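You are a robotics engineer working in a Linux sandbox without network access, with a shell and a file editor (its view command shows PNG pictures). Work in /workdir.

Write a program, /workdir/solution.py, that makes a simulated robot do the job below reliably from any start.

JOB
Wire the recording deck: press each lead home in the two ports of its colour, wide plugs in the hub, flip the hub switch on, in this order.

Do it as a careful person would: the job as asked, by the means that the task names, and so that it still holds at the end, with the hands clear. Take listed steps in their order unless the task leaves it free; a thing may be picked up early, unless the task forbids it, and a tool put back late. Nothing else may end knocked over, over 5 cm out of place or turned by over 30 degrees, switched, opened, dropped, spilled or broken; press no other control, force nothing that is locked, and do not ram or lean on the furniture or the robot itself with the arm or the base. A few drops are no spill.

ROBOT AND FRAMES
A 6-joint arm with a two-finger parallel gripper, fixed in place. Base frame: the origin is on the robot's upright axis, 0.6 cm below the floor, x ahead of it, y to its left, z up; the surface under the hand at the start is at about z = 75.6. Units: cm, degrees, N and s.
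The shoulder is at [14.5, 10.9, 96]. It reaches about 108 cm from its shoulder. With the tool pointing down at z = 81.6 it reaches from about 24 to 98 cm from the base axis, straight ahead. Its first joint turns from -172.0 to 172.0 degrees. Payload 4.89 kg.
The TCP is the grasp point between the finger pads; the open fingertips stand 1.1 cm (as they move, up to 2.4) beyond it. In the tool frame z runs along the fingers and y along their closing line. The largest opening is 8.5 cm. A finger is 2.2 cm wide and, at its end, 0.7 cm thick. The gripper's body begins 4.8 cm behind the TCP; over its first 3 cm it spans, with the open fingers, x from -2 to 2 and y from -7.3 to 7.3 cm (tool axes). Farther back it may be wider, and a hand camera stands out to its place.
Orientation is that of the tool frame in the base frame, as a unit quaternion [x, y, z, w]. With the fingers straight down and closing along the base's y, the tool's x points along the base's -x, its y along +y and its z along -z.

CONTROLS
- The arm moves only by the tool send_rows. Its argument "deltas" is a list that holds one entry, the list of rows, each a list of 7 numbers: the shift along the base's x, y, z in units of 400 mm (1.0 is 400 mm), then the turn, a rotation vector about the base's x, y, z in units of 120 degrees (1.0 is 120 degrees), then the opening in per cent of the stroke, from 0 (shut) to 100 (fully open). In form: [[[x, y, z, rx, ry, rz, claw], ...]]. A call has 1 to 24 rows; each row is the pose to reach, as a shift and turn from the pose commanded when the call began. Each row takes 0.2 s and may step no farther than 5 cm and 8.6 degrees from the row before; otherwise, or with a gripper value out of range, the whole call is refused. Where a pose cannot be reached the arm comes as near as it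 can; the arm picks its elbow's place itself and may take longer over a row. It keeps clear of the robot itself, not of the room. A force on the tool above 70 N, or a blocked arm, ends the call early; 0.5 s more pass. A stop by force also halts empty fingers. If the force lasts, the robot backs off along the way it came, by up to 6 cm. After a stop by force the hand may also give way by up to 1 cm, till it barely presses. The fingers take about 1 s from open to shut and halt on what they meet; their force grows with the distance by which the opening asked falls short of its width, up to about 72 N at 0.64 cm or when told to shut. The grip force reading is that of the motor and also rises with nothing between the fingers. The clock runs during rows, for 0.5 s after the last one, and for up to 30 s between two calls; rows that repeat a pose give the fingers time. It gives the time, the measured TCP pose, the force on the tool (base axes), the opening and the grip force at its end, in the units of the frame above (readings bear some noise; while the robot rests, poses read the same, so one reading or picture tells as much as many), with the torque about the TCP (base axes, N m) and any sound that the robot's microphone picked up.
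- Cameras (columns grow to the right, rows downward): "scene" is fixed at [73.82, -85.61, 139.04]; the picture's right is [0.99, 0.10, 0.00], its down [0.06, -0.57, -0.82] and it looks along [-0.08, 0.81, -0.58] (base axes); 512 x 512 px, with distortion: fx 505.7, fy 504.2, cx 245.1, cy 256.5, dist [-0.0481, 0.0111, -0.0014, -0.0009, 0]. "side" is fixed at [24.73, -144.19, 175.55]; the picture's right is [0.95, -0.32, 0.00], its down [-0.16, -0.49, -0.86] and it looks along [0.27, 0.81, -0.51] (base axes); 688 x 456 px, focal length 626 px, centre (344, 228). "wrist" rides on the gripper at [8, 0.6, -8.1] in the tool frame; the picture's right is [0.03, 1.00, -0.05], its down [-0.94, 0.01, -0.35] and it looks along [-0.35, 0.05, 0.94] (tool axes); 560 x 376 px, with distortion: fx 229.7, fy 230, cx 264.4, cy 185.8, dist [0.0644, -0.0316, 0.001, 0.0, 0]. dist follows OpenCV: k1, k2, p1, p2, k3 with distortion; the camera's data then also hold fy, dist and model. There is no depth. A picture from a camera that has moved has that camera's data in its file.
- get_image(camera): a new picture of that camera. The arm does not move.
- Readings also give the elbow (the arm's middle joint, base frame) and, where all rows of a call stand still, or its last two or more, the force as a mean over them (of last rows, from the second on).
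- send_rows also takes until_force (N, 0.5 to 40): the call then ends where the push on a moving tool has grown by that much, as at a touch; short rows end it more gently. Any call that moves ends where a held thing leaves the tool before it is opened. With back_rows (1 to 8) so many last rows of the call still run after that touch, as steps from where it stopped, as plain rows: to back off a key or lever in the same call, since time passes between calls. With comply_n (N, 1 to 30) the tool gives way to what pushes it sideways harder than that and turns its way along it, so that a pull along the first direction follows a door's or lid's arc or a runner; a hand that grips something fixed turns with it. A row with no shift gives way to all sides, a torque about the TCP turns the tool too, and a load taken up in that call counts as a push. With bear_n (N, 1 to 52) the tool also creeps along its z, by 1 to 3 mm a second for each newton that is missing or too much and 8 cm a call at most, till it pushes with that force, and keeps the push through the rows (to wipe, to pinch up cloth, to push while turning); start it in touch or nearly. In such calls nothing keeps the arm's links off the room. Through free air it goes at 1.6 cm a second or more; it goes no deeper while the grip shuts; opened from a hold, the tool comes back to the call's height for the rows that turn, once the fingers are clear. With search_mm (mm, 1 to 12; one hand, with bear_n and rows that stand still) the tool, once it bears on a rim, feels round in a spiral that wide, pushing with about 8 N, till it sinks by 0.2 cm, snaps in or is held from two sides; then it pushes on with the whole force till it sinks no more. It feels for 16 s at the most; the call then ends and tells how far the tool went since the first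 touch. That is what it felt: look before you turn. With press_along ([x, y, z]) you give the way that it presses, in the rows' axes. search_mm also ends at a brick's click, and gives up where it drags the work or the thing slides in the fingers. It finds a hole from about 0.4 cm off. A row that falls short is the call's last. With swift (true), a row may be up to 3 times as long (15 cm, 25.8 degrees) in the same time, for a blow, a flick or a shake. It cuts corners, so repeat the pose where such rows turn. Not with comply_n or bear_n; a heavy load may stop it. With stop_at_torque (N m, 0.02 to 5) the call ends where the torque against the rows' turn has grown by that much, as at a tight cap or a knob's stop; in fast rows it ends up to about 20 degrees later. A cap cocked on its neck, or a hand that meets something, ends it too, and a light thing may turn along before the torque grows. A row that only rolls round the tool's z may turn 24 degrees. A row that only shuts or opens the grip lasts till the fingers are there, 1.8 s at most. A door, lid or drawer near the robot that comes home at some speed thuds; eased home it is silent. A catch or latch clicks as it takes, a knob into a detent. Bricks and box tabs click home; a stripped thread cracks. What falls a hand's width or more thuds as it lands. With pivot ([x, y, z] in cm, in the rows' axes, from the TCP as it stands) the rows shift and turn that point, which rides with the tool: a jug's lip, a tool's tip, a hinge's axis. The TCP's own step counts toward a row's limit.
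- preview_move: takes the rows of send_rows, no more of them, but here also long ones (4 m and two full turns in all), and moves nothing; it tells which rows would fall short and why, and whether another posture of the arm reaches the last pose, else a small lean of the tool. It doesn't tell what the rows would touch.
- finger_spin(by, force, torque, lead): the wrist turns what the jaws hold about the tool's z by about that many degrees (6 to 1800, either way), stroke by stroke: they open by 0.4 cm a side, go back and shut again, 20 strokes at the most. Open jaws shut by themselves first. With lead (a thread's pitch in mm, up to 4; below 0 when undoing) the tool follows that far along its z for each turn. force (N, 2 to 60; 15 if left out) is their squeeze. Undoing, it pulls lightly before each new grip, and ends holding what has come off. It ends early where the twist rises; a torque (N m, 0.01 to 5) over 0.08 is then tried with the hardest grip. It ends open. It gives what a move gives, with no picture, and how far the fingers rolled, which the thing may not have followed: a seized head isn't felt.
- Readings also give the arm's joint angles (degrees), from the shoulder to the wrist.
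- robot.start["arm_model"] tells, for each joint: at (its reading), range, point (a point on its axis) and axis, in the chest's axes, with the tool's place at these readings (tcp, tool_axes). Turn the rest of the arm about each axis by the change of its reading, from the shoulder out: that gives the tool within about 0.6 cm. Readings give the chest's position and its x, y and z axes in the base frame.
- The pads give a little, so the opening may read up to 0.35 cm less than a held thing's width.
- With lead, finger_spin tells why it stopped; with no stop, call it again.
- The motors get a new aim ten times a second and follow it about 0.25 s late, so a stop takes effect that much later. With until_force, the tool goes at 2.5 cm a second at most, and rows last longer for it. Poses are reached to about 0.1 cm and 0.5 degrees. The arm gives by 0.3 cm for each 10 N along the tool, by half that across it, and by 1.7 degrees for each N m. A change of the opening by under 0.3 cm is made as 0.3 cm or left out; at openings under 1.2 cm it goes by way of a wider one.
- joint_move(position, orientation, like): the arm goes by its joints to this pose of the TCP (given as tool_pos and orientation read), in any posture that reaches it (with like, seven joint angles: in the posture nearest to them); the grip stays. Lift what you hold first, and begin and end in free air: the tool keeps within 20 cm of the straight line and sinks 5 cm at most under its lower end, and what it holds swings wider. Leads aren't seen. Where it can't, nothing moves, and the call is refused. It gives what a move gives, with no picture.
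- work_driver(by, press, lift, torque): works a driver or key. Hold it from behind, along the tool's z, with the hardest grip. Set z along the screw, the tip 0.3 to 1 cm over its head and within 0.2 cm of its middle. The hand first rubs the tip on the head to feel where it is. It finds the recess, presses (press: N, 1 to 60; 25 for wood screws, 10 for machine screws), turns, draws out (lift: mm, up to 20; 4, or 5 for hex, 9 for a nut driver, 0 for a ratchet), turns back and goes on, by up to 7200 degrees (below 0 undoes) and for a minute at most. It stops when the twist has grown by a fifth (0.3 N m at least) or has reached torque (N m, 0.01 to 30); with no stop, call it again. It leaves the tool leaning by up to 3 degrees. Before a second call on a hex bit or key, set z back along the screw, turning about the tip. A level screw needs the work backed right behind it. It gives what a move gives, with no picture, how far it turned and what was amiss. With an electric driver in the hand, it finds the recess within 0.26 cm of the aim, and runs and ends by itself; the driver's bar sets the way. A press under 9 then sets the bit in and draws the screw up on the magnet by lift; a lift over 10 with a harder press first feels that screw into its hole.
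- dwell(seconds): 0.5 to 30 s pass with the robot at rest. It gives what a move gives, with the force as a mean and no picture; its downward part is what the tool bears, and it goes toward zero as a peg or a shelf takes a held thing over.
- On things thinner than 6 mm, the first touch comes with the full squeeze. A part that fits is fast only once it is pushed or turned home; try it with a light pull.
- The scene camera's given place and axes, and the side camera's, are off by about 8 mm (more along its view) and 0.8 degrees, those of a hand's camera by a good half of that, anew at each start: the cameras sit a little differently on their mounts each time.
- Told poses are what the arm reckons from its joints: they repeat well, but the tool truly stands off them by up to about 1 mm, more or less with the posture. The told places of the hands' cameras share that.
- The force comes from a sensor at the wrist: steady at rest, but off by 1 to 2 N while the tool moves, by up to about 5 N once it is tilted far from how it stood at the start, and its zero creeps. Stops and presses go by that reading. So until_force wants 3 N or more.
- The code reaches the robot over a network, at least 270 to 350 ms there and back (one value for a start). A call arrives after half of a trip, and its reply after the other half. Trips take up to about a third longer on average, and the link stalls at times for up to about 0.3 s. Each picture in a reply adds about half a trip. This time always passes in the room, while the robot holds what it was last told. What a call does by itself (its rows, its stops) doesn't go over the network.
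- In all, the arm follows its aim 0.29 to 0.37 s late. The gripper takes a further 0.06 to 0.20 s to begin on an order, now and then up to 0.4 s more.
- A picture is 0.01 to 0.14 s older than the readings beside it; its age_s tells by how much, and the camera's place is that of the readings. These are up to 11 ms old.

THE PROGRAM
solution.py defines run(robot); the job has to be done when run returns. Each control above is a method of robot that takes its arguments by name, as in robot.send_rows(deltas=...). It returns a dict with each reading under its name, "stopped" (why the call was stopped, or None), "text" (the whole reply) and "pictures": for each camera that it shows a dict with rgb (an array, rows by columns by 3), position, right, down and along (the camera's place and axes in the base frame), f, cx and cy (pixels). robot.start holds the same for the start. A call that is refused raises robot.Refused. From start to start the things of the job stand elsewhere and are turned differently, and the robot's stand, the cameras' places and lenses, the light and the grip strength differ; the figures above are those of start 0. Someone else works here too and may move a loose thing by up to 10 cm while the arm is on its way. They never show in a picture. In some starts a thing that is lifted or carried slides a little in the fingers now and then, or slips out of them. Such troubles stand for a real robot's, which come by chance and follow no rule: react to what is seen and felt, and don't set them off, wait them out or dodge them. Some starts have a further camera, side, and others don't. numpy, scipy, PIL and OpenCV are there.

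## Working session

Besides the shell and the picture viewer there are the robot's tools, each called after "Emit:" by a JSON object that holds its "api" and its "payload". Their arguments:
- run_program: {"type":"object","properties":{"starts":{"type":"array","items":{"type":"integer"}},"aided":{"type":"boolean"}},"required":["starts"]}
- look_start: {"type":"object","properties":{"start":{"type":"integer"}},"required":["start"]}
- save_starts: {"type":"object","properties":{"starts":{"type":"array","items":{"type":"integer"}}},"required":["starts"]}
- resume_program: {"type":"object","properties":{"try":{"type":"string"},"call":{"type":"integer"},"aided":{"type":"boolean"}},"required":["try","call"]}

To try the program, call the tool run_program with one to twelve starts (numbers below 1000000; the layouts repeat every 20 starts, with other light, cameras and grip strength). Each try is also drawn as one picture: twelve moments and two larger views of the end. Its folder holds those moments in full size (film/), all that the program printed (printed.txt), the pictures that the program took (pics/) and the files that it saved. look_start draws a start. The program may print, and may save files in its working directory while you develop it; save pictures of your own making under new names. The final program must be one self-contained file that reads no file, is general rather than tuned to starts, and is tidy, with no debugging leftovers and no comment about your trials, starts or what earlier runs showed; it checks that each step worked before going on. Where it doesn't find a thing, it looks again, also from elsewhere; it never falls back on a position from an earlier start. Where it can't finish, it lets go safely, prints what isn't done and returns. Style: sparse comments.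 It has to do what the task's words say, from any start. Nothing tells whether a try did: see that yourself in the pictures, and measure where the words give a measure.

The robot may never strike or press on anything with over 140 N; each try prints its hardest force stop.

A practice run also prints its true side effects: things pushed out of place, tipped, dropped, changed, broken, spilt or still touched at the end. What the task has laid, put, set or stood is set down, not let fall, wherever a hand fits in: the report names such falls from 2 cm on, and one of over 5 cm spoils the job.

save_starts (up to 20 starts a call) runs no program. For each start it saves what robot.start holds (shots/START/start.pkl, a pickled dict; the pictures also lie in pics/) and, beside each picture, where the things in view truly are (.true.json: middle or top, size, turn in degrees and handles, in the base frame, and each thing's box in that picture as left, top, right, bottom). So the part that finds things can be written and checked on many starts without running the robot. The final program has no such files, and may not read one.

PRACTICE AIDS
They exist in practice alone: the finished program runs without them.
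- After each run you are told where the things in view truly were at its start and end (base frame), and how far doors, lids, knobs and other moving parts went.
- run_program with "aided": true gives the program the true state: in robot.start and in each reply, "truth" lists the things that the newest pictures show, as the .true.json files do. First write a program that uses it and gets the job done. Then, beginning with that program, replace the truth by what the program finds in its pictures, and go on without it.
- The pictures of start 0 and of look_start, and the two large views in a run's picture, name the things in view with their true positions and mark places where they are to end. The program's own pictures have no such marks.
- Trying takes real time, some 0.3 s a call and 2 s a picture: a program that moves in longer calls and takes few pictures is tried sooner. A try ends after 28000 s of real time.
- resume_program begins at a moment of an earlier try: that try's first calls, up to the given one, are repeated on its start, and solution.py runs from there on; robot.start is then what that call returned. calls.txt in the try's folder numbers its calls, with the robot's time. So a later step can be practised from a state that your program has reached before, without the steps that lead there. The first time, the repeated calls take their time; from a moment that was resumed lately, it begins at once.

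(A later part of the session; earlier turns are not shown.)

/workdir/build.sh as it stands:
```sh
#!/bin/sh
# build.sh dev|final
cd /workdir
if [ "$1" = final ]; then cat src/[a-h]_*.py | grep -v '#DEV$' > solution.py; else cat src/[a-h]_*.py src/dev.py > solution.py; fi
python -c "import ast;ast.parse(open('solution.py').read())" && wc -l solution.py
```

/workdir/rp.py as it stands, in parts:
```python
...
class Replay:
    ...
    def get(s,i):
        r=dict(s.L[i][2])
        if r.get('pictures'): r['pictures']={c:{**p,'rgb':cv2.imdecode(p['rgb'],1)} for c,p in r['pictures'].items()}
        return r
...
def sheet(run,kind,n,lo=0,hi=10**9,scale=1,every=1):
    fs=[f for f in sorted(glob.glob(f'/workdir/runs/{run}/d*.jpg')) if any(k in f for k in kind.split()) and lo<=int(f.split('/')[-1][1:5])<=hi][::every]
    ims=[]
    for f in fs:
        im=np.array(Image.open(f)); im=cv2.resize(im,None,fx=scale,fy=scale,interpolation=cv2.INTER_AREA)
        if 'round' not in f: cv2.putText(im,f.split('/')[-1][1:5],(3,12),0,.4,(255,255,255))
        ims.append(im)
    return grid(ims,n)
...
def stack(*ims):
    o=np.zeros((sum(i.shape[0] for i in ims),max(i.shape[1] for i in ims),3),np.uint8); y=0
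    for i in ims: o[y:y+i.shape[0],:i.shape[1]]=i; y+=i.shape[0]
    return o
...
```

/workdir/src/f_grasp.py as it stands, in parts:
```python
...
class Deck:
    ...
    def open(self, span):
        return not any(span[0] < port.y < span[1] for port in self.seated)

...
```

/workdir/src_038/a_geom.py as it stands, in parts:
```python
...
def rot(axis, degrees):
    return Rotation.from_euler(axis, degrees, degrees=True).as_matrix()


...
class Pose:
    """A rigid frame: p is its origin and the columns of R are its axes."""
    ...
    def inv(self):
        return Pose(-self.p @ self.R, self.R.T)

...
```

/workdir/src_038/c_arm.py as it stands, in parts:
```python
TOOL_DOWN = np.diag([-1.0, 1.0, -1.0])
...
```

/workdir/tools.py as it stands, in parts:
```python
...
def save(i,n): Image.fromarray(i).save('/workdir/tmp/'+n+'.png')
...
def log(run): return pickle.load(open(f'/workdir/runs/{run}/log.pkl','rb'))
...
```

```bash
cd /workdir && ./build.sh dev >/dev/null && cat > tq.py <<'E'
from rp import *
def show(run,c0,c1,y=None):
    L=log(run); t=open(f'runs/{run}/notes.txt').read()
    m=re.search(r'frame \[(.*?)\] (\S+)',t); F=Pose([float(x) for x in m[1].split()],rot('z',float(m[2])))
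    z=None; print('==',run,c0)
    for i in range(c0,c1):
        n,k,r=L[i]
        if 'tool_pos' not in r or n!='send_rows': continue
        P=F.inv()*Pose(r['tool_pos'],Rotation.from_quat(r['orientation']).as_matrix())
        f=np.array(r.get('mean force',r['force']))@F.R; q=np.array(r['wrist_torque'])@F.R*100
        if r['opening']>2 or r['gripper_force']<5: continue
        if P.p[0]<-6: z=(f,q); continue
        if z is None: z=(0*f,0*q)
        f=f-z[0]; q=q-z[1]; mouth=P((0,0,1.9))+(2.0,0,0)
        print(i,P.p,Rotation.from_matrix(P.R@TOOL_DOWN.T).as_euler('xyz',degrees=True).round(1),'F',f.round(1),'M',(q+np.cross(P.p-mouth,f)).round(0),r['opening'],r.get('heard',''))
if __name__=='__main__':
    for a in sys.argv[1:]:
        run,c0,c1=a.split(':'); show(run,int(c0),int(c1))
E
python tq.py 045_start32:745:782 045_start32:813:830 045_start38:825:860 045_start39:395:440 045_start33:630:662 045_start37:633:662
```

```text
== 045_start32 745
756 [ -3.25 -20.39   4.44] [-0.1 -8.5  0.7] F [ 0.3 -0.1  0.4] M [7. 6. 2.] 1.2 
757 [ -2.65 -20.36   4.34] [-0.1 -8.5  0.7] F [ 0.  -0.4  0.5] M [9. 2. 2.] 1.2 
758 [ -2.37 -20.37   4.41] [-0.1 -8.5  0.7] F [-1.1 -1.   0.9] M [11. -6.  2.] 1.2 
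759 [ -2.14 -20.38   4.43] [-0.1 -8.4  0.7] F [-2.3 -0.7  0. ] M [-1. -3. -3.] 1.2 
760 [ -1.79 -20.4    4.42] [-0.1 -8.5  0.7] F [-2.6 -0.9  1.3] M [  5. -10.  -2.] 1.2 
761 [ -1.58 -20.41   4.41] [-0.1 -8.4  0.7] F [-6.4 -1.1  0.5] M [ 6. 13.  0.] 1.2 
762 [ -1.71 -20.43   4.41] [-0.1 -8.7  0.7] F [ 3.2 -0.8 -1. ] M [ 9. -4.  3.] 1.2 
763 [ -0.58 -20.43   4.41] [-0.  -8.6  0.7] F [ 2.7 -0.3 -0.4] M [ 5. -1.  2.] 1.2 
764 [ -0.58 -20.43   4.41] [-0.  -8.6  0.7] F [ 2.7 -0.3 -0.5] M [ 4. -3.  1.] 1.2 
765 [ -0.52 -20.39   4.39] [-0.1 -8.4  0.7] F [-5.8 -0.2  1.1] M [ 1. -6. -2.] 1.2 
766 [ -2.97 -20.48   4.41] [ 0.3 -8.5  1.8] F [ 0.  -0.3  0.2] M [8. 2. 3.] 1.2 
767 [  0.4  -20.44   4.36] [ 0.4 -8.3  1.9] F [-7.5 -0.1  0.9] M [  6. -17.   6.] 1.2 
768 [  0.4  -20.44   4.36] [ 0.4 -8.3  1.9] F [-7.5  0.2  0.9] M [  4. -17.   4.] 1.2 
769 [ -0.74 -20.51   4.36] [ 0.2 -9.1  2.5] F [ 6.6 -1.1 -0.6] M [ 1.  1. -5.] 1.2 
770 [  1.34 -20.44   4.37] [ 0.4 -8.5  2.8] F [-5.6  1.3  0.7] M [ 8. -7.  7.] 1.2 
771 [  1.34 -20.44   4.37] [ 0.4 -8.6  2.8] F [-5.7  1.4  0.6] M [10. -7.  7.] 1.2 
772 [ -0.83 -20.55   4.36] [ 0.  -8.8  3.6] F [ 6.2 -1.5 -1. ] M [  8. -12.  -9.] 1.2 
773 [  2.43 -20.49   4.38] [ 0.2 -8.4  3.8] F [ 0.5 -0.1 -0.3] M [13. -2.  8.] 1.2 
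774 [  2.43 -20.49   4.37] [ 0.1 -8.5  3.9] F [ 0.  -0.4  0.2] M [11. -0.  6.] 1.2 
775 [  2.24 -20.51   4.37] [ 0.2 -8.4  3.8] F [-5.3 -0.6  1.5] M [ 10. -14.   4.] 1.2 
776 [  2.35 -20.51   4.39] [ 0.2 -8.3  3.9] F [-7.5 -0.3  1.1] M [ 15. -14.   8.] 1.2 
777 [  2.36 -20.52   4.39] [ 0.2 -8.3  3.9] F [-7.5 -0.2  1.1] M [ 12. -14.   7.] 1.2 
== 045_start32 813
817 [ -1.73 -20.68   4.48] [-0.1 -8.1  2.3] F [ 0.9 -0.3  0.3] M [-5. 18. -5.] 1.2 
818 [ -1.73 -20.68   4.48] [-0.1 -8.1  2.3] F [ 0.8 -0.5  0.6] M [-7. 17. -7.] 1.2 
819 [ -3.56 -20.83   4.44] [-0.2 -8.3  2.4] F [ 0.9 -0.1  0.3] M [-5. 15. -3.] 1.2 
820 [ -2.89 -20.71   4.4 ] [-0.2 -8.3  2.4] F [ 0.6 -0.   0.1] M [-5.  7. -5.] 1.2 
821 [ -2.61 -20.73   4.45] [-0.  -8.3  2.4] F [-0.2  0.6  0.5] M [-3. 10. -5.] 1.2 
822 [ -2.32 -20.69   4.47] [-0.  -8.3  2.4] F [-0.9 -0.4  0.6] M [-2. 11. -2.] 1.2 
823 [ -2.   -20.69   4.48] [-0.  -8.3  2.4] F [-2.1  0.1  0. ] M [-4. 13. -3.] 1.2 
824 [ -1.78 -20.67   4.48] [-0.1 -8.1  2.4] F [-3.8  0.7 -0.1] M [-10.  15.  -7.] 1.2 
825 [ -1.45 -20.65   4.46] [-0.1 -8.1  2.4] F [-4.1  0.6  0.3] M [-12.   8.  -6.] 1.2 snap
826 [ -1.46 -20.65   4.44] [-0.1 -8.4  2.4] F [-0.6  0.3  2. ] M [-10.   5.  -8.] 1.2 
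== 045_start38 825
836 [-1.72 27.59  4.6 ] [ 0.2 -8.2 -1.4] F [ 0.4  1.1 -0. ] M [-20.   9.  -6.] 1.29 
837 [-1.24 27.56  4.64] [ 0.2 -8.2 -1.4] F [-2.4  0.7  1.2] M [-10.   7.  -4.] 1.29 
838 [-1.1  27.55  4.66] [ 0.2 -7.9 -1.4] F [-7.6  1.   2.7] M [-22.  -5.  -8.] 1.29 
839 [-1.35 27.56  4.66] [ 0.3 -8.3 -1.4] F [0.1 0.6 0.9] M [-15.   7.  -6.] 1.29 
840 [-0.2  27.56  4.64] [ 0.3 -8.3 -1.4] F [-2.4  0.4  1.4] M [-17.   4.  -6.] 1.29 
841 [-0.2  27.56  4.64] [ 0.3 -8.3 -1.4] F [-2.6  0.3  1.3] M [-15.  -0.  -6.] 1.29 
842 [-0.18 27.57  4.67] [ 0.3 -7.8 -1.4] F [-10.2  -0.    1.2] M [-17.   3.  -5.] 1.29 
843 [-2.78 27.64  4.63] [ 0.3 -8.5 -1.9] F [ 0.3  1.  -0.7] M [-19.   6.  -5.] 1.29 
844 [ 0.54 27.55  4.63] [ 0.2 -8.1 -2. ] F [-7.   0.6  1.3] M [-15.   1.  -3.] 1.29 
845 [ 0.54 27.55  4.63] [ 0.2 -8.1 -2. ] F [-7.   0.6  1.3] M [-20.   2.  -4.] 1.29 
846 [-0.91 27.61  4.65] [ 0.3 -8.3 -2.9] F [ 0.4  1.  -0.2] M [-18.  11.  -5.] 1.29 
847 [ 1.43 27.57  4.63] [ 0.2 -7.9 -2.9] F [-5.8  0.2  0.4] M [-23.   8.  -8.] 1.29 
848 [ 1.43 27.57  4.63] [ 0.2 -7.9 -2.9] F [-5.8  0.2  0.3] M [-24.   6.  -8.] 1.29 
849 [-1.03 27.68  4.61] [ 0.2 -8.3 -3.9] F [ 0.3  1.  -0.7] M [-18.   6.  -6.] 1.29 
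850 [ 2.41 27.59  4.56] [ 0.2 -8.1 -3.8] F [-3.5  2.  -0.1] M [-26.   0. -10.] 1.29 
851 [ 2.41 27.59  4.56] [ 0.2 -8.1 -3.8] F [-3.3  2.  -0.2] M [-28.   3. -10.] 1.29 
852 [ 2.41 27.59  4.56] [ 0.2 -8.1 -3.8] F [-3.4  1.9 -0.3] M [-24.   1.  -8.] 1.29 
853 [ 2.25 27.62  4.58] [ 0.  -8.  -3.8] F [-6.1  0.9  0.7] M [-24.   6.  -7.] 1.29 
854 [ 2.26 27.6   4.6 ] [ 0.5 -7.6 -3.9] F [-9.7  0.7  1.5] M [-25.  11.  -7.] 1.29 
855 [ 2.28 27.6   4.6 ] [ 0.8 -7.5 -4.1] F [-4.7 -0.7  0.3] M [-27.   5.  -6.] 1.29 
== 045_start39 395
408 [-3.64 27.43  3.89] [  0.1 -20.3   0.3] F [-0.2  0.4 -0. ] M [-3. -1. -1.] 1.29 
409 [-3.17 27.49  3.89] [  0.1 -20.2   0.3] F [-2.5  0.4 -0.8] M [-4. -6. -0.] 1.29 
410 [-3.16 27.49  3.91] [  0.1 -19.9   0.4] F [-10.5   0.1   0.2] M [-3. -8.  2.] 1.29 
411 [-3.13 27.53  3.88] [  0.1 -19.9   0.4] F [-1.1  0.9  0.5] M [-13.  -1.  -6.] 1.29 
412 [-4.94 27.54  3.85] [  0.2 -19.5   0.2] F [ 0.1  0.7 -0.2] M [-9.  2. -4.] 1.29 
415 [-3.65 27.45  3.97] [  0.1 -20.4  -0.1] F [-0.2  0.1  0.8] M [2. 2. 3.] 1.29 
416 [-2.97 27.5   4.27] [  0.2 -20.4  -0.8] F [-8.2  0.2  1.6] M [  2. -19.  -1.] 1.29 
417 [-2.96 27.46  4.3 ] [  0.3 -19.9   0.1] F [-4.3 -1.6  2.8] M [  0. -14.  -2.] 1.29 
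418 [-2.97 27.45  4.28] [  0.4 -20.3   0.2] F [4.9 0.7 1.6] M [ -5. -12.  -3.] 1.29 
419 [-2.42 27.47  4.27] [ -0.1 -19.6   0.3] F [-10.8  -2.3   3.3] M [-14. -14.   0.] 1.29 
420 [-2.42 27.47  4.27] [ -0.1 -19.7   0.3] F [-10.7  -2.3   3.2] M [-18. -16.  -1.] 1.29 
421 [-5.07 27.46  4.24] [  0.3 -19.9  -0.4] F [-0.6  0.2  0.1] M [-8. -8. -2.] 1.29 
422 [-2.1  27.51  4.3 ] [ -0.1 -19.3  -0.3] F [-18.9  -2.4   3.8] M [-13. -12.   1.] 1.29 
423 [-2.1  27.51  4.3 ] [ -0.1 -19.3  -0.2] F [-18.7  -2.2   3.7] M [-7. -7.  6.] 1.29 
424 [-3.88 27.57  4.25] [  0.3 -19.9  -0.4] F [-0.6  0.2 -0.1] M [ 1. -9. -0.] 1.29 
425 [-2.07 27.52  4.28] [ -0.1 -19.2  -0.3] F [-23.1  -2.3   4.3] M [-28. -30.  -3.] 1.29 
426 [-2.06 27.52  4.28] [ -0.1 -19.2  -0.3] F [-23.4  -2.9   4.5] M [-13. -24.  -2.] 1.29 
427 [-5.13 27.54  4.19] [  0.3 -19.9  -0.2] F [-0.1 -0.6 -0.1] M [12. -1.  7.] 1.29 
428 [-1.96 27.51  4.24] [  0.  -19.6  -0.4] F [-12.8  -1.7   1.4] M [-20. -26.   5.] 1.29 
429 [-1.97 27.5   4.24] [ -0.  -19.6  -0.3] F [-13.6  -2.    1.6] M [-16. -29.   5.] 1.29 
430 [-1.99 27.51  4.19] [  0.1 -20.7  -0.2] F [15.6  4.  -3.5] M [-22. -26.  -3.] 1.29 
431 [-1.19 27.56  4.23] [  0.3 -19.7  -0.6] F [-12.3  -0.7   1.5] M [ 22. -33. -11.] 1.29 
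432 [-1.19 27.56  4.22] [  0.1 -19.8  -0.4] F [-3.9 -4.2  1. ] M [ 22. -23.   8.] 1.29 
433 [-1.2  27.56  4.21] [  0.1 -20.   -0.6] F [-0.3  1.5 -0.8] M [-21. -24.   4.] 1.29 
434 [-1.18 27.56  4.25] [  0.3 -19.2  -0.7] F [-2.9 -3.   0. ] M [-13. -40.  10.] 1.29 
435 [-1.17 27.56  4.28] [  0.3 -18.6  -0.8] F [-2.3 -1.7 -0.7] M [-26. -48.   7.] 1.29 
== 045_start33 630
641 [ -3.63 -20.33   4.51] [ 0.1 -7.8 -1.5] F [-0.4 -0.3  0.7] M [ 6. -2.  3.] 1.2 
642 [ -3.14 -20.31   4.48] [ 0.1 -7.8 -1.5] F [-0.4 -0.7 -0.1] M [ 13. -12.   4.] 1.2 
643 [ -2.86 -20.37   4.5 ] [ 0.1 -7.8 -1.5] F [-0.3 -0.6 -0.1] M [15. -6.  3.] 1.2 
644 [ -2.62 -20.34   4.53] [ 0.1 -7.8 -1.5] F [-4.6 -0.7  3. ] M [ 13. -14.   3.] 1.2 
645 [ -2.33 -20.37   4.53] [ 0.1 -7.8 -1.5] F [-4.9  0.3  2.6] M [ 6. -6.  1.] 1.2 
646 [ -2.38 -20.37   4.54] [ 0.1 -8.2 -1.4] F [ 4.5 -0.2  1.4] M [9. 1. 0.] 1.2 
647 [ -1.38 -20.39   4.52] [ 0.1 -7.9 -1.5] F [ 0.5 -1.1  0.4] M [14. -3.  4.] 1.2 
648 [ -1.38 -20.39   4.52] [ 0.1 -7.9 -1.5] F [ 0.9 -1.2  0.3] M [ 13. -10.   5.] 1.2 
649 [ -1.38 -20.41   4.53] [ 0.3 -7.8 -1.5] F [-6.4  1.3  1.8] M [  9. -18.   0.] 1.2 
650 [ -3.87 -20.41   4.46] [ 0.3 -7.7 -1. ] F [ 0.1 -0.3  0.3] M [10.  2.  1.] 1.2 
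651 [ -0.61 -20.46   4.5 ] [ 0.5 -7.2 -0.9] F [-10.4   2.9   2. ] M [ -1. -12.   1.] 1.2 
652 [ -0.61 -20.46   4.5 ] [ 0.5 -7.4 -0.9] F [-10.2   2.6   2.2] M [  3. -11.   2.] 1.2 
653 [ -2.09 -20.47   4.44] [ 0.1 -7.3 -0.1] F [ 0.1 -0.8  0.2] M [15.  7.  2.] 1.2 
654 [  0.14 -20.47   4.49] [ 0.2 -7.2  0.1] F [-8.5  0.7  1.9] M [ 13. -27.   6.] 1.2 
655 [  0.14 -20.47   4.49] [ 0.2 -7.2  0.1] F [-8.4  0.7  2. ] M [ 11. -24.   5.] 1.2 
656 [ -2.41 -20.48   4.51] [ 0.2 -7.6  0.4] F [ 0.2 -0.7  0.1] M [16. -3.  2.] 1.2 
657 [  1.12 -20.49   4.41] [ 0.2 -7.7  0.5] F [ 0.8  0.8 -0.1] M [ 16. -16.   5.] 1.2 snap
658 [  1.11 -20.5    4.41] [ 0.2 -7.7  0.7] F [-1.  -0.4  0.6] M [ 13. -13.   4.] 1.2 
== 045_start37 633
644 [ -4.24 -20.44   4.42] [ 0.  -8.3 -0.6] F [-0.2 -0.3  0.4] M [ 1. -2.  2.] 1.21 
645 [ -3.66 -20.44   4.45] [ 0.  -8.3 -0.6] F [-0.1  0.   0.7] M [-2.  1. -0.] 1.21 
646 [ -3.4  -20.45   4.5 ] [-0.1 -8.3 -0.7] F [-1.1 -0.3  0.9] M [ 1. -4.  1.] 1.21 
647 [ -3.24 -20.47   4.52] [-0.2 -8.2 -0.7] F [-5.4 -0.2  2.8] M [-1. -9. -1.] 1.21 
648 [ -2.91 -20.48   4.53] [-0.2 -8.2 -0.7] F [-5.5 -0.1  3.3] M [-10.  -7.  -3.] 1.21 
649 [ -2.96 -20.48   4.51] [-0.1 -8.7 -0.7] F [ 5.  -1.   0.9] M [-3. -9.  0.] 1.21 
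650 [ -2.03 -20.47   4.47] [ 0.  -8.2 -0.6] F [-1.2  0.5 -0.3] M [ -9. -12.  -1.] 1.21 
651 [ -2.03 -20.47   4.47] [ 0.  -8.2 -0.6] F [-1.4  0.5 -0.5] M [ -3. -12.   1.] 1.21 
652 [ -2.02 -20.47   4.49] [-0.1 -7.9 -0.6] F [-8.7  1.3  0.9] M [ -6. -13.   0.] 1.21 
653 [ -4.63 -20.47   4.46] [ 0.2 -8.2 -0.2] F [-0.8 -0.4  0.1] M [  6. -11.   3.] 1.21 
654 [ -1.49 -20.48   4.44] [ 0.2 -7.6 -0.2] F [-14.8   1.4   2.2] M [ -4. -15.   3.] 1.21 
655 [ -1.49 -20.48   4.44] [ 0.2 -7.6 -0.2] F [-14.6   1.2   2.2] M [  1. -16.   4.] 1.21 
656 [ -3.18 -20.44   4.51] [-0.  -8.2  0.4] F [-0.2 -0.   0. ] M [-4. -3.  0.] 1.21 
657 [ -1.02 -20.5    4.4 ] [ 0.  -7.8  0.4] F [-10.9   1.1   2.3] M [-16. -10.  -4.] 1.21 snap
658 [ -1.02 -20.5    4.4 ] [ 0.  -7.8  0.4] F [-0.7  1.   0.4] M [-19.  -5.  -3.] 1.21 
```

```bash
cd /workdir && grep -A12 "call 395" runs/045_start39/notes.txt | cut -c1-170; grep -A14 "call 825" runs/045_start38/notes.txt | cut -c1-170; python - <<'E'
from rp import *
save(stack(sheet('045_start39','round',3,366,480,0.7),sheet('045_start39','grasp held',5,395,452),sheet('045_start38','round',3,825,900,0.7),sheet('045_start38','grasp held',5,825,872)),'a')
# z / y bias by kind
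S={}
for d in glob.glob('runs/045*')+glob.glob('runs/038*'):
    for r in re.split(r'\nround ',open(d+'/notes.txt').read())[1:]:
        m=re.search(r'-> (\w+) (\w+) to (\S+)',r)
        if not m or 'search' in r: continue
        rows=re.findall(r'\n      (jab )?\S+ \[(.*?)\] \[(.*?)\]',r)
        if not rows: continue
        a=np.array([[float(x) for x in (p+' '+f).split()] for j,p,f in rows]); k=next((i for i,x in enumerate(rows) if x[0]),len(rows)-1)
        f0=np.array([float(x) for x in re.search(r'carried \[(.*?)\]',r)[1].split()])
        S.setdefault((m[1],m[2],round(float(m[3])/3)*3),[]).append([*a[k-1,1:3],*(a[k-1,3:]-f0),*a[k,1:3],*(a[k,3:]-f0)])
for k in sorted(S,key=lambda k:k[2]): print(k,len(S[k]),np.mean(S[k],0),np.std(S[k],0)[[1,4]])
E
```

```text
round 11 call 395 t 858 seated 4 latched 4 slid 0.0 0.0
  plan 2.7 B[-28,-21]2 O[-29,-22]2 R[-8,-3]2 W[-22,-11]2
   wide [-13.15  -4.5    1.  ] 163 score 0.66 grasp 2.5 cost 3.3
   narrow [-10.24  -3.89   0.94] -160 score 0.64 grasp 0.0 cost 1.4
  -> narrow red to 27.4
   close [-0.13  0.    0.  ] -1 0.7
   grasp cost 0.03 firm True body True gap 2.34 [-0.45 -0.    0.22] skew -0 lean 8 z 0.96 
   landed [-0.02 -0.    0.08] 
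   shut 1.29 85.5 
   carried [-1.26  0.54  0.02] 1.31 
   held [-0.13 -0.   -0.01] pitch 0.5 score 0.47 kept 0.45 
      -0.65 [-0.74  0.05 -0.02] [-3.72  0.92 -0.83] 1.29 
      -0.35 [-0.73  0.05  0.  ] [-11.79   0.6    0.25] 1.29 
round 26 call 825 t 1878 seated 4 latched 4 slid 0.1 1.5
   seat green 14.5 [-0.22  0.01 -0.03] 0.67 [0.99 0.98 0.98]
  plan 1.8 B[-29,-21]1 O[-29,-21]1 R[-7,4]2 W[-20,-11]2
   wide [-6.48 -6.04  0.45] 12 score 0.87 grasp 0.0 cost 3.1
   narrow [-7.67  3.14  0.45] -9 score 0.89 grasp 0.3 cost 1.8
  -> narrow red to 27.5
   close [-0.    0.03 -0.  ] -1 0.87
   grasp cost 0.32 firm True body True gap 2.34 [-0.45 -0.    0.22] skew -0 lean 8 z 0.45 
   landed [ 0.05 -0.02  0.01] 
   shut 1.29 50.9 
   carried [-0.24 -2.23  1.41] 1.29 
   held [-0.08  0.   -0.  ] pitch -0.3 score 0.59 kept 0.60 
      -0.65 [-0.7   0.04  0.05] [-2.64 -1.59  2.62] 1.29 
      -0.35 [-0.56  0.03  0.07] [-7.9  -1.38  4.07] 1.29 
      jab -0.82 [0.34 0.03 0.05] [-2.68 -1.87  2.8 ] 
('round', 'blue', -27) 8 [-0.02  0.03 -7.07 -0.55  1.55 -0.02  0.01 -3.37 -0.72  0.58] [0.05 1.18]
('round', 'orange', -21) 10 [-0.02  0.04 -7.03  0.01  1.69 -0.01  0.02 -3.55 -0.23  0.64] [0.03 1.31]
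('narrow', 'white', -15) 12 [ 0.    0.02 -6.66 -0.05  1.03 -0.01  0.02 -6.09 -0.09  1.07] [0.03 1.61]
('wide', 'white', -9) 11 [-0.01  0.03 -6.78 -0.06  1.37  0.    0.02 -4.95  0.34  1.17] [0.02 1.12]
('round', 'orange', -6) 9 [-0.01  0.01 -6.82 -0.17  1.2  -0.01  0.01 -6.13  0.46  1.17] [0.02 1.14]
('round', 'blue', -3) 6 [-0.02  0.01 -7.61 -0.29  0.52 -0.    0.   -8.23 -0.65  1.56] [0.03 0.88]
('wide', 'red', 3) 9 [-0.    0.02 -7.5  -0.01  1.31 -0.01  0.01 -6.86 -0.08  1.4 ] [0.02 0.78]
('wide', 'yellow', 6) 13 [-0.01  0.02 -7.6  -0.62  1.86 -0.01  0.01 -5.32 -0.29  1.33] [0.03 1.07]
('wide', 'green', 9) 14 [-0.01  0.04 -7.89 -0.44  1.54 -0.01  0.02 -4.5  -0.2   0.47] [0.02 1.02]
('narrow', 'green', 15) 14 [-0.    0.01 -5.73 -0.15  0.63 -0.    0.   -5.23 -0.25  0.51] [0.01 0.63]
('narrow', 'yellow', 21) 13 [ 0.    0.01 -6.16 -0.57  0.9   0.    0.   -3.86 -0.4   0.49] [0.02 0.92]
('narrow', 'red', 27) 10 [ 0.02  0.02 -5.93  0.15  0.68  0.01  0.01 -2.96  0.06  0.17] [0.02 1.2 ]
```

View /workdir/tmp/a.png

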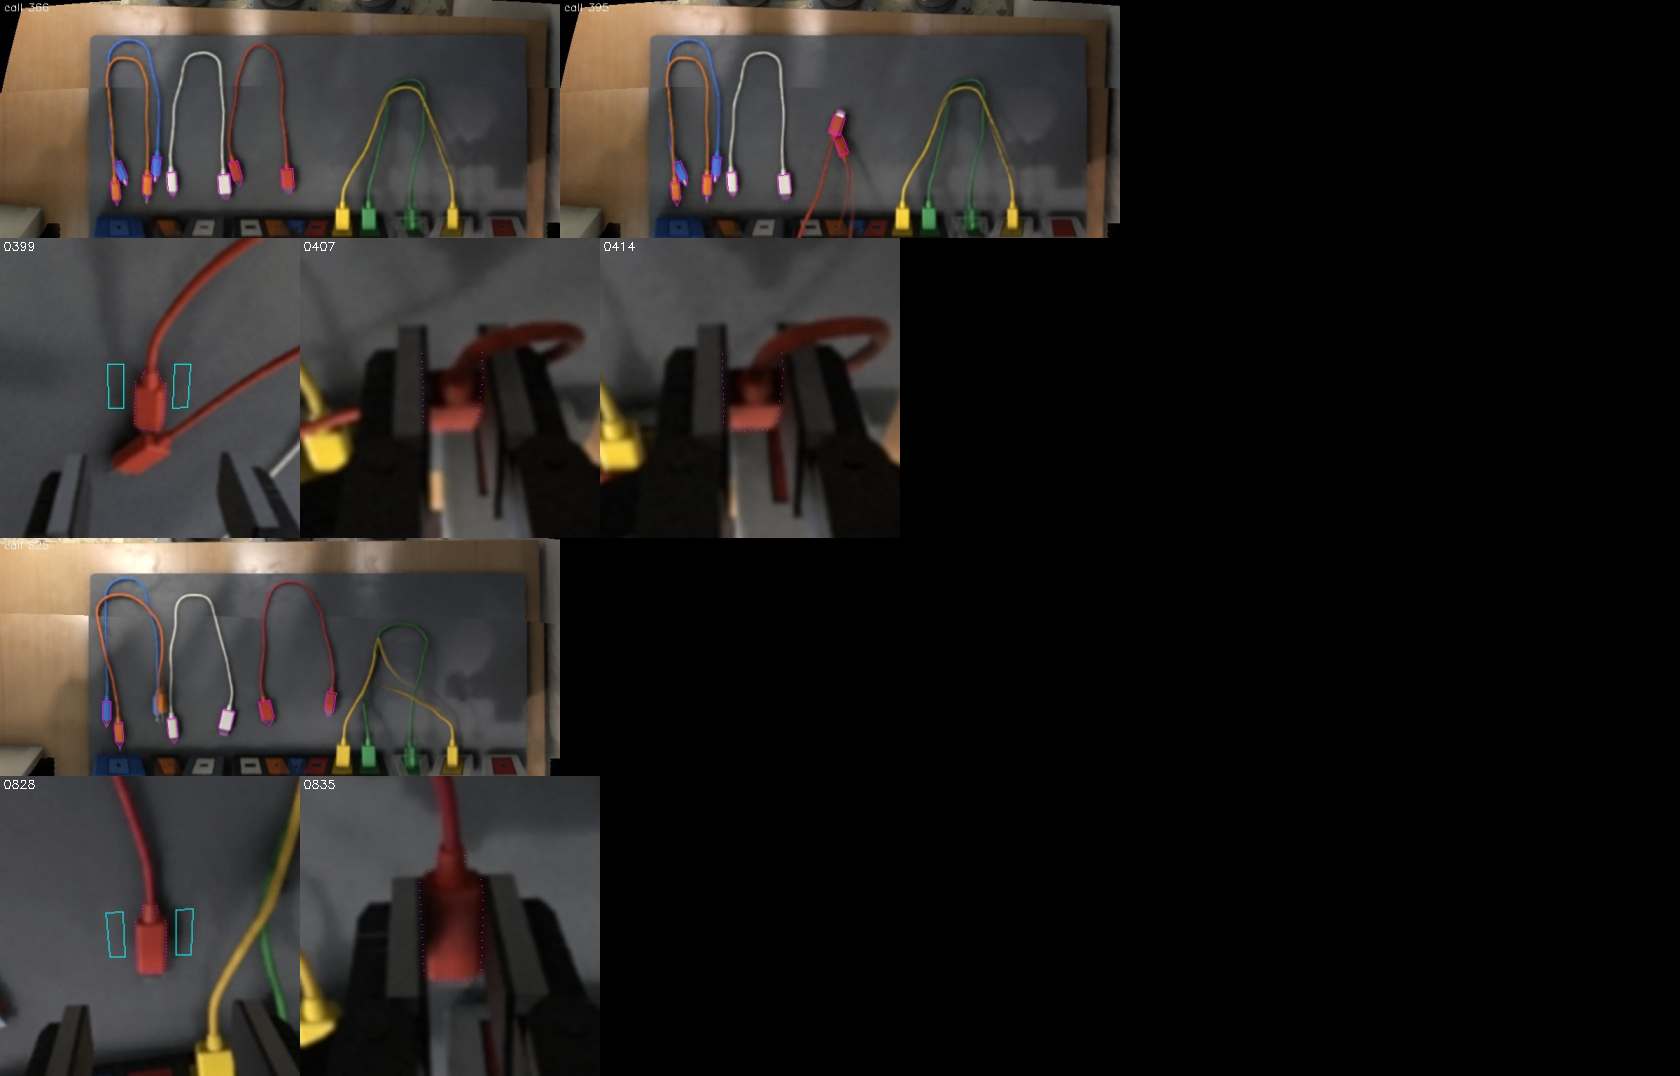

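```bash
cd /workdir && cat src/f_plan.py; sed -n 140,290p src/f_grasp.py; grep "plan\|  -> " runs/045_start38/notes.txt | sed -n 9,32p | cut -c1-150; python - <<'E'
from rp import *
save(sheet('045_start38','round',3,170,730,0.7),'a')
E
```

```text
BERTHS = np.linspace(-27, 27, 11)
HALF_LANE = 4.6
LOOP_LENGTH = 17.3


def shared(one, two):
    """How far ranges overlap; below zero, the gap between them."""
    return np.minimum(one[..., 1], two[..., 1]) - np.maximum(one[..., 0], two[..., 0])


def remote(lane, span):
    return ramp(shared(lane, span), -2, -14)


def touch(one, two):
    """How far two leads lie across each other, from 0 to 1."""
    return (distance_to(one.cord, two.cord).min() < 0.45) * ramp(shared(one.lane, two.lane), 0.5, 3.5)


def stacking(contact, levels):
    """How much the lead of each column lies on top of the lead of each row."""
    return (levels > levels[:, None]) * contact


def plan_work(leads, levels, efforts, deck):
    """The next lead, with the berth to lay it in, or with None if it is to be wired.

    A seated cord traps what lies under it, so leads are moved until they can be wired in an
    order in which each lies on top and comes to lie over no loose one."""
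    count = len(leads)
    spans = np.array([deck.span(lead.colour) for lead in leads])
    begun = np.array([deck.begun(lead.colour) for lead in leads])
    ranks = np.array(list(permutations(range(count))))
    precedes = (ranks[:, :, None] < ranks[:, None]).reshape(len(ranks), -1).astype(float)
    encloses = shared(spans[:, None], spans) >= np.ptp(spans, axis=1)
    berths = BERTHS[:, None] + (-HALF_LANE, HALF_LANE)
    crossed = sum((0.7 * ramp(shared(berths, deck.span(port.colour)), 0, 3) for port in deck.seated), 0 * BERTHS)

    def weigh(spent, step, lanes, contact, levels):
        stack = stacking(contact, levels)
        buries = ramp(shared(spans[:, None] + (-2, 2), lanes), 0.3, 3.5)
        orders = precedes @ (3 * buries + 3 * stack + 2.5 * encloses + 4 * begun).ravel()
        fetching = np.maximum(1.6 * remote(lanes, spans), 0.8 * stack.max(0)).sum() + 0.3 * stack.sum()
        step = step or (leads[ranks[orders.argmin()].argmin()], None)
        return spent + orders.min() + fetching, spent, step, lanes, contact, levels

    contact = np.array([[touch(one, two) for one in leads] for two in leads])
    best = weigh(0, None, np.array([lead.lane for lead in leads]), contact, levels)
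    plans = [best]
    for depth in range(5):
        longer = []
        for _, spent, step, lanes, contact, levels in plans:
            costs = spent + efforts + 9 * begun + 3 * stacking(contact, levels).sum(1)
            for k, b in np.argwhere((costs[:, None] < best[0]) & (abs(lanes.mean(1)[:, None] - BERTHS) > 6)):
                moved, touching = np.arange(count) == k, contact.copy()
                touching[k] = touching[:, k] = ramp(shared(berths[b], lanes), 0, 2.5)
                longer.append(weigh(costs[k] + crossed[b], step if depth else (leads[k], BERTHS[b]),
                                    np.where(moved[:, None], berths[b], lanes), touching,
                                    np.where(moved, levels.max() + 1, levels)))
        plans = sorted(longer, key=lambda plan: plan[0])[:50]
        best = min([best] + plans, key=lambda plan: plan[0])
    note('  plan', round(best[0], 1), ' '.join(f'{l.colour[0].upper()}[{l.lane[0]:.0f},{l.lane[1]:.0f}]{len(l.plugs)}' + (f'>{q.mean():.0f}' if q[0] != l.lane[0] else '') for l, q in zip(leads, best[3]))) #DEV
    return best[2]


def loop_place(colour, middle, leeway, tops):
    """Where the bend of a lead is best laid so that it and its plugs rest on the bare deck."""
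    others = np.clip(sum(top for other, top in tops.items() if other != colour), 0, 1)
    crowd = cv2.blur(np.maximum(others, np.float32(0.5 * (abs(MAP_Y) > DECK_SIZE[1] / 2 - 0.5))), (55, 45))
    places = lattice(np.arange(-25.5, -22.4, 0.5), np.arange(BERTHS[0], BERTHS[-1], 0.5), 0).reshape(-1, 3)
    cost = ((places[:, 1] - middle) / leeway) ** 2 + 0.1 * abs(places[:, 0] + 25)
    cost += 6 * on_map(cv2.blur(others, (27, 33)), places)
    cost += sum(6 * on_map(crowd, places + (LOOP_LENGTH, y, 0)) for y in (-3.7, 3.7))
    return places[cost.argmin()]


def free_spots(colour, start, leads, tops, deck):
    """Places for laying down the end of a lead that lies at start, the best first, with their costs."""
    spots = lattice(np.arange(-14, -5.4, 0.75), np.arange(-27, 24.1, 0.75), 0).reshape(-1, 3)
    others = np.clip(sum(tops.values()) - 0.7 * tops[colour], 0, 1)
    way = distance_to(start[None], spots)
    cost = 14 * on_map(cv2.blur(others, (50, 55)), spots) + 0.08 * way + 1.5 * ramp(way, 4, 2)
    cost += 0.05 * abs(spots[:, 0] + 8) + 0.03 * np.maximum(-shared(spots[:, (1, 1)], deck.span(colour)), 0)
    for lead in leads:
        if lead.colour != colour:
            cost += ramp(shared(spots[:, (1, 1)], lead.lane), -3, 0)
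            continue
        for mate in (plug.pose.p for plug in lead.plugs if np.linalg.norm(plug.pose.p - start) > 0.9):
            cost += 2 * ramp(distance_to(mate[None], spots), 6.5, 3)
            cost += 1.5 * ((spots[:, 1] - mate[1]) * (start[1] - mate[1]) < 0)
    order = np.argsort(cost)
    return spots[order], cost[order]
        solid += (abs(x) < BODY_HALF + 0.05) & (abs(y) < other.kind.half_width + 0.05)
        solid += (x > SLEEVE_END) & (x < 0) & (abs(y) < 0.35)
        solid += (x > 0) & (x < BODY_HALF + other.kind.tip) & (abs(y) < other.kind.tip_half_width)
    cord = trace_cord(np.maximum(*(hull(views, ground + (0, 0, z), lambda v: v.member[plug.colour]) for z in (0.2, 0.5))))
    cells = lattice(LOCAL_X, LOCAL_Y, 0)[..., :2]
    gaps = cKDTree(outline_of(plug.kind, cord)).query(cells, distance_upper_bound=0.3)[0]
    outside = np.float32(ramp(gaps, 0.12, 0.22) * (abs(cells[..., 1]) >= half_widths(plug.kind, cells[..., 0])))

    lying, low, raised = (outside * hull(views, ground + (0, 0, z), lambda v: v.thin) for z in (0.25, 0.8, 1.15))
    raised = np.maximum(raised, hull(views, ground + (0, 0, 1.2), lambda v: (1 - v.member[plug.colour]) * v.thin))
    for colour, z in product({port.colour for port in deck.seated}, (1.6, 2, 2.4, 2.8)):
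        cords = hull(views, ground + (0, 0, z), lambda v: v.member[colour] * v.thin)
        raised = np.maximum(raised, cords * outside if colour == plug.colour else cords)
    return np.dstack([solid * outside, lying, low, ramp(raised, 0.3, 0.8)]), cord


def half_widths(kind, xs):
    return np.select([xs < SLEEVE_END, xs < -BODY_HALF - 0.01, xs < BODY_HALF + 0.01, xs < BODY_HALF + kind.tip],
                     [0, 0.35, kind.half_width, kind.tip_half_width])


def outline_of(kind, cord):
    xs = np.arange(SLEEVE_END, BODY_HALF + kind.tip, 0.1)
    fine = ndimage.zoom(cord, (4, 1), order=1, mode="nearest")
    return np.vstack([np.c_[xs, side * half_widths(kind, xs)] for side in (-1, 1)]
                     + [fine[:, :2] + r * direction(fine[:, 2] + 90) for r in (-0.2, 0, 0.2)]
                     + [lattice(x, np.linspace(-1, 1, 15) * kind.half_width, 0)[:, :2] for x in (-BODY_HALF, BODY_HALF)])


def finger_places(kind, clutter, cord):
    """Yields places for the open fingers round body or cord, with what stands in their way."""
    outline = outline_of(kind, cord)
    anchors = [(x, 0, 0, skew) for x in (-0.45, -0.15, -0.8, 0.3, 0.8, 1.3, 1.75, -1.25, -1.75)
               for skew in (0, -12, 12, -25, 25, -40, 40)]
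    anchors += [(*row, skew) for row in cord[2:-2:2] for skew in (0, -15, 15, -35, 35, -55, 55)]
    lengthwise, outward = np.linspace(-1.15, 1.15, 13)[:, None, None], np.arange(-2.45, 1.3, 0.1)[:, None]
    for x, y, angle, skew in anchors:
        along, across = direction(angle + skew), direction(angle + skew + 90)
        near = outline[abs((outline - (x, y)) @ along) < PAD_HALF + 0.15] - (x, y)
        faces, in_way = [], np.zeros(5)
        for side in (across, -across):
            edge = (near @ side).max()
            strips = on_local(clutter, (x, y) + lengthwise * along + (edge + outward) * side).sum(0)
            swept = (0.02 * strips * (edge + outward > 0)).cumsum(0)[-5:]
            choices = np.c_[np.minimum(swept / (0.03, 0.2, 0.3, 0.3), (9, 1, 1, 1)), (0.3, 0.14, 0.05, 0.01, 0)]
            best = np.argmin(choices @ (2, 1, 0.5, 0.5, 1))
            faces.append(edge + 0.12 + 0.1 * best)
            in_way += choices[best]
        middle = (x, y) + across * (faces[0] - faces[1]) / 2
        yield middle, angle + skew, sum(faces), np.copysign(np.hypot(x, y), x), abs(skew), in_way


def landing_place(middle, angle, clutter, cord):
    """Where shut fingers best come down beside raised cords, on the same side as the plug's cord, and its cost."""
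    axes = direction(np.array([angle, angle + 90]))
    offsets = lattice((0, -0.7, -1.4), np.arange(-3, 3.1, 0.3), 0).reshape(-1, 3)[:, :2]
    places = middle + offsets @ axes
    footprint = lattice(np.linspace(-1.4, 1.4, 15), np.linspace(-1.1, 1.1, 23), 0).reshape(-1, 3)[:, :2] @ axes
    solid, _, _, raised = 0.02 * on_local(clutter, places[:, None] + footprint).sum(1).T
    to_cord = np.linspace(places, cord[:8][-1, :2], 60)
    parted = on_local(cv2.blur(clutter[..., 3], (3, 3)), to_cord).max(0)
    costs = 3.2 * np.minimum((solid + raised) / 0.3, 1) + 2 * parted + 0.1 * np.linalg.norm(offsets, axis=1)
    return places[costs.argmin()], costs.min()


def hand_at(middle, floor, angle, lean):
    """The tool's pose with the lowest edge of its fingertips at the height of the floor."""
    tips = Pose((*middle, floor + PAD_HALF * abs(np.sin(np.radians(lean)))), attitude(angle, lean))
    return tips * Pose((0, 0, -SHUT_REACH))


def repeats(tool, tried):
    apart = [(np.sum((tool.p - t.p) ** 2), np.sum((tool.R - t.R) ** 2)) for t in tried]
    return sum(1.4 * np.exp(-shift - turn) + 0.7 * np.exp(-shift / 4) for shift, turn in apart)


def plan_grasp(plug, port, plugs, views, deck, tried=()):
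    """The best grasp of a loose plug; tool poses that were tried in vain are avoided."""
    clutter, cord = surroundings(plug, plugs, views, deck)
    options, on_deck = [], not on_ground(plug.pose(plug_parts(plug.kind)[0] / 2))[:, 2].any()
    for middle, angle, gap, offset, skew, in_way in finger_places(plug.kind, clutter, cord):
        solid, lying, low, raised, tight = in_way
        on_body, floor = abs(offset) < 2, LOW_FLOOR
        landing, approach = None, 3.2 * raised
        if on_body and approach > 0.5:
            place, cost = landing_place(middle, angle, clutter, cord)
            if 0.4 + cost + low < approach:
                landing, approach = place, 0.4 + cost + low
        cost = 2 * solid + approach + tight + 0.012 * skew
        if not on_body:
            cost += 0.7 + 0.07 * abs(offset) + 1.6 * lying
        elif lying > 0.4:
            cost, floor = cost + 0.8 + 0.4 * abs(offset + 0.45), HIGH_FLOOR
        else:
            cost += 1.6 * lying + 0.25 * abs(offset + 0.45)
        leans = {8: 0, 2: 0.05, 20: 0.2, -12: 0.3, 33: 0.5, -25: 0.5}
        if floor == HIGH_FLOOR or offset > 0.5:
            leans = {2: 0, 8: 0.15, -12: 0.7, 20: 0.9}
        for (lean, extra), flip in product(leans.items(), (0, 180)):
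            firm = on_deck and -0.9 < offset < 0 and skew < 30 and 0 < lean < 10 and not flip
            place = (middle, floor, angle + flip, lean, gap, on_body, landing)
            options.append((cost + extra + 2 + flip / 300, False, place))
            if firm:
                options.append((cost + extra, True, place))

    ground, best = flat(plug.pose), Grasp(np.inf, None, 0, False, False, None)
    top = plug.pose.p[2] - ground.p[2] + plug.kind.half_height
    for cost, firm, (middle, floor, angle, lean, gap, on_body, landing) in sorted(options, key=lambda o: o[0]):
        if cost >= best.cost:
            break
        tool = ground * hand_at(middle, floor, angle, lean)
        landing = None if landing is None else ground * hand_at(landing, top + 0.15, angle, lean)
        cost += repeats(tool, tried)
        if cost < best.cost and deck.fits(tool, gap) and (not landing or deck.fits(landing, 0)):
            if not firm or deck.admits(port, centred(plug.pose, tool)):
                best = Grasp(cost, tool, gap, firm, on_body, landing)
    return best


def plan_pinch(lead, wish, view, deck, tried):
    """A pinch of the cord where the wish costs least: its cost, place, tool pose and opening.

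    The place's x points across the cord, to the side where the plugs lie."""
    spot = lead.cord[wish(lead.cord).argmin()]
    origin = spot + (4, 0, 0)
    cells = origin + lattice(LOCAL_X, LOCAL_Y, 0)
    pixels = view.project(cells)
    own, leads = sample(view.member[lead.colour] * view.thin, pixels), sample(view.thin, pixels)
    points = cells[(own > 0.5) & (distance_to(lead.cord, cells) < 1)][:, :2]
    lengthwise, outward = np.linspace(-1.3, 1.3, 14)[:, None, None], np.arange(-23, 24) / 10
    best = np.inf, None, None, 0
    for point in points[::6]:
        near = points[np.linalg.norm(points - point, axis=1) < 1.2]
        if len(near) < 20:
            continue
        middle = near.mean(0)
        spreads, axes = np.linalg.eigh(np.cov(near.T))
        across = axes[:, 0] * np.sign(axes[:, 0] @ (lead.ends.mean(0)[:2] - middle))
        patch = middle - origin[:2] + lengthwise * axes[:, 1] + outward[:, None] * across
        others, itself = on_local(leads - own, patch).sum(0), on_local(own, patch).sum(0)
        in_way, gap = min(((others + itself * (abs(outward) > gap / 2 - 0.1))[abs(outward) < gap / 2 + 0.9].sum() - gap, gap)
                          for gap in (PINCH_GAP, 2.1, 2.8))
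        cost = wish(middle) + 0.03 * in_way + 2 * ramp(spreads[1], 0.35, 0.15) + 1.5 * ramp(spreads[0], 0.04, 0.08)
        place = Pose((*middle, 0), rot("z", np.degrees(np.arctan2(across[1], across[0]))))
        floor = on_ground(place(box(-1.5, 1.5, PAD_HALF, 0)))[:, 2].max()
        cost += 1.5 * (floor - on_ground(place.p)[2])
        for side, lean in product((90, -90), (0, 20, 35)):
            tool = place * hand_at((0, 0), floor, side, lean)
            total = cost + lean / 40 + 0.2 * ((side < 0) != deck.crossed(lead, place)) + repeats(tool, tried)
            if total < best[0] and deck.fits(tool, gap):
                best = total, place, tool, gap
  plan 3.5 B[-29,-21]1 G[22,34]2 O[-29,-20]1 R[-9,-2]2 W[-20,-10]2 Y[22,26]2
  -> move green [-25.   11.5]
  plan 6.4 B[-29,-21]1 G[6,17]2 O[-29,-20]1 R[-9,-2]2 W[-20,-10]2 Y[8,16]2>27
  -> move yellow [-25.   25.5]
  plan 6.2 B[-29,-21]1 G[18,31]2 O[-29,-20]1 R[-9,-2]2 W[-20,-10]2 Y[19,27]1>-5
  -> move yellow [-25.  -3.]
  plan 6.7 B[-29,-21]1 G[-10,3]2 O[-29,-20]1 R[-9,-2]2 W[-20,-8]2 Y[-9,-1]2>22
  -> move yellow [-25.   21.5]
  plan 5.8 B[-29,-21]1 G[16,28]2 O[-29,-20]1 R[-9,-2]2 W[-20,-10]2 Y[18,25]2>0
  -> move yellow [-25.   -1.5]
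  plan 6.4 B[-29,-21]1 G[-7,5]2 O[-29,-20]1 R[-9,-2]2 W[-20,-10]2 Y[-6,2]2>22
  -> move yellow [-25.   21.5]
  plan 6.8 B[-29,-21]1 G[14,28]2 O[-29,-20]2 R[-9,-2]2 W[-20,-10]2 Y[15,24]2>0
  -> move yellow [-25.  -2.]
  plan 7.3 B[-29,-21]1 G[-7,5]2>11 O[-29,-20]2 R[-9,-2]2 W[-20,-10]2 Y[-6,3]2
  -> move green [-25.   11.5]
  plan 6.4 B[-29,-21]1 G[5,19]2 O[-29,-20]2 R[-9,-2]2 W[-20,-10]2 Y[9,17]2
  -> move green [-24.5  17. ]
  plan 6.4 B[-29,-21]1 G[10,22]2 O[-29,-20]1 R[-9,-2]2 W[-20,-10]2 Y[12,21]2
  -> wide green to 8.5
  plan 6.4 B[-29,-21]1 G[8,22]1 O[-29,-20]1 R[-9,-2]2 W[-20,-10]2 Y[9,21]2
  -> narrow green to 14.5
  plan 6.4 B[-29,-21]1 G[8,27]1 O[-29,-20]1 R[-9,-2]2 W[-20,-10]2 Y[10,21]2
  -> narrow green to 14.5
```

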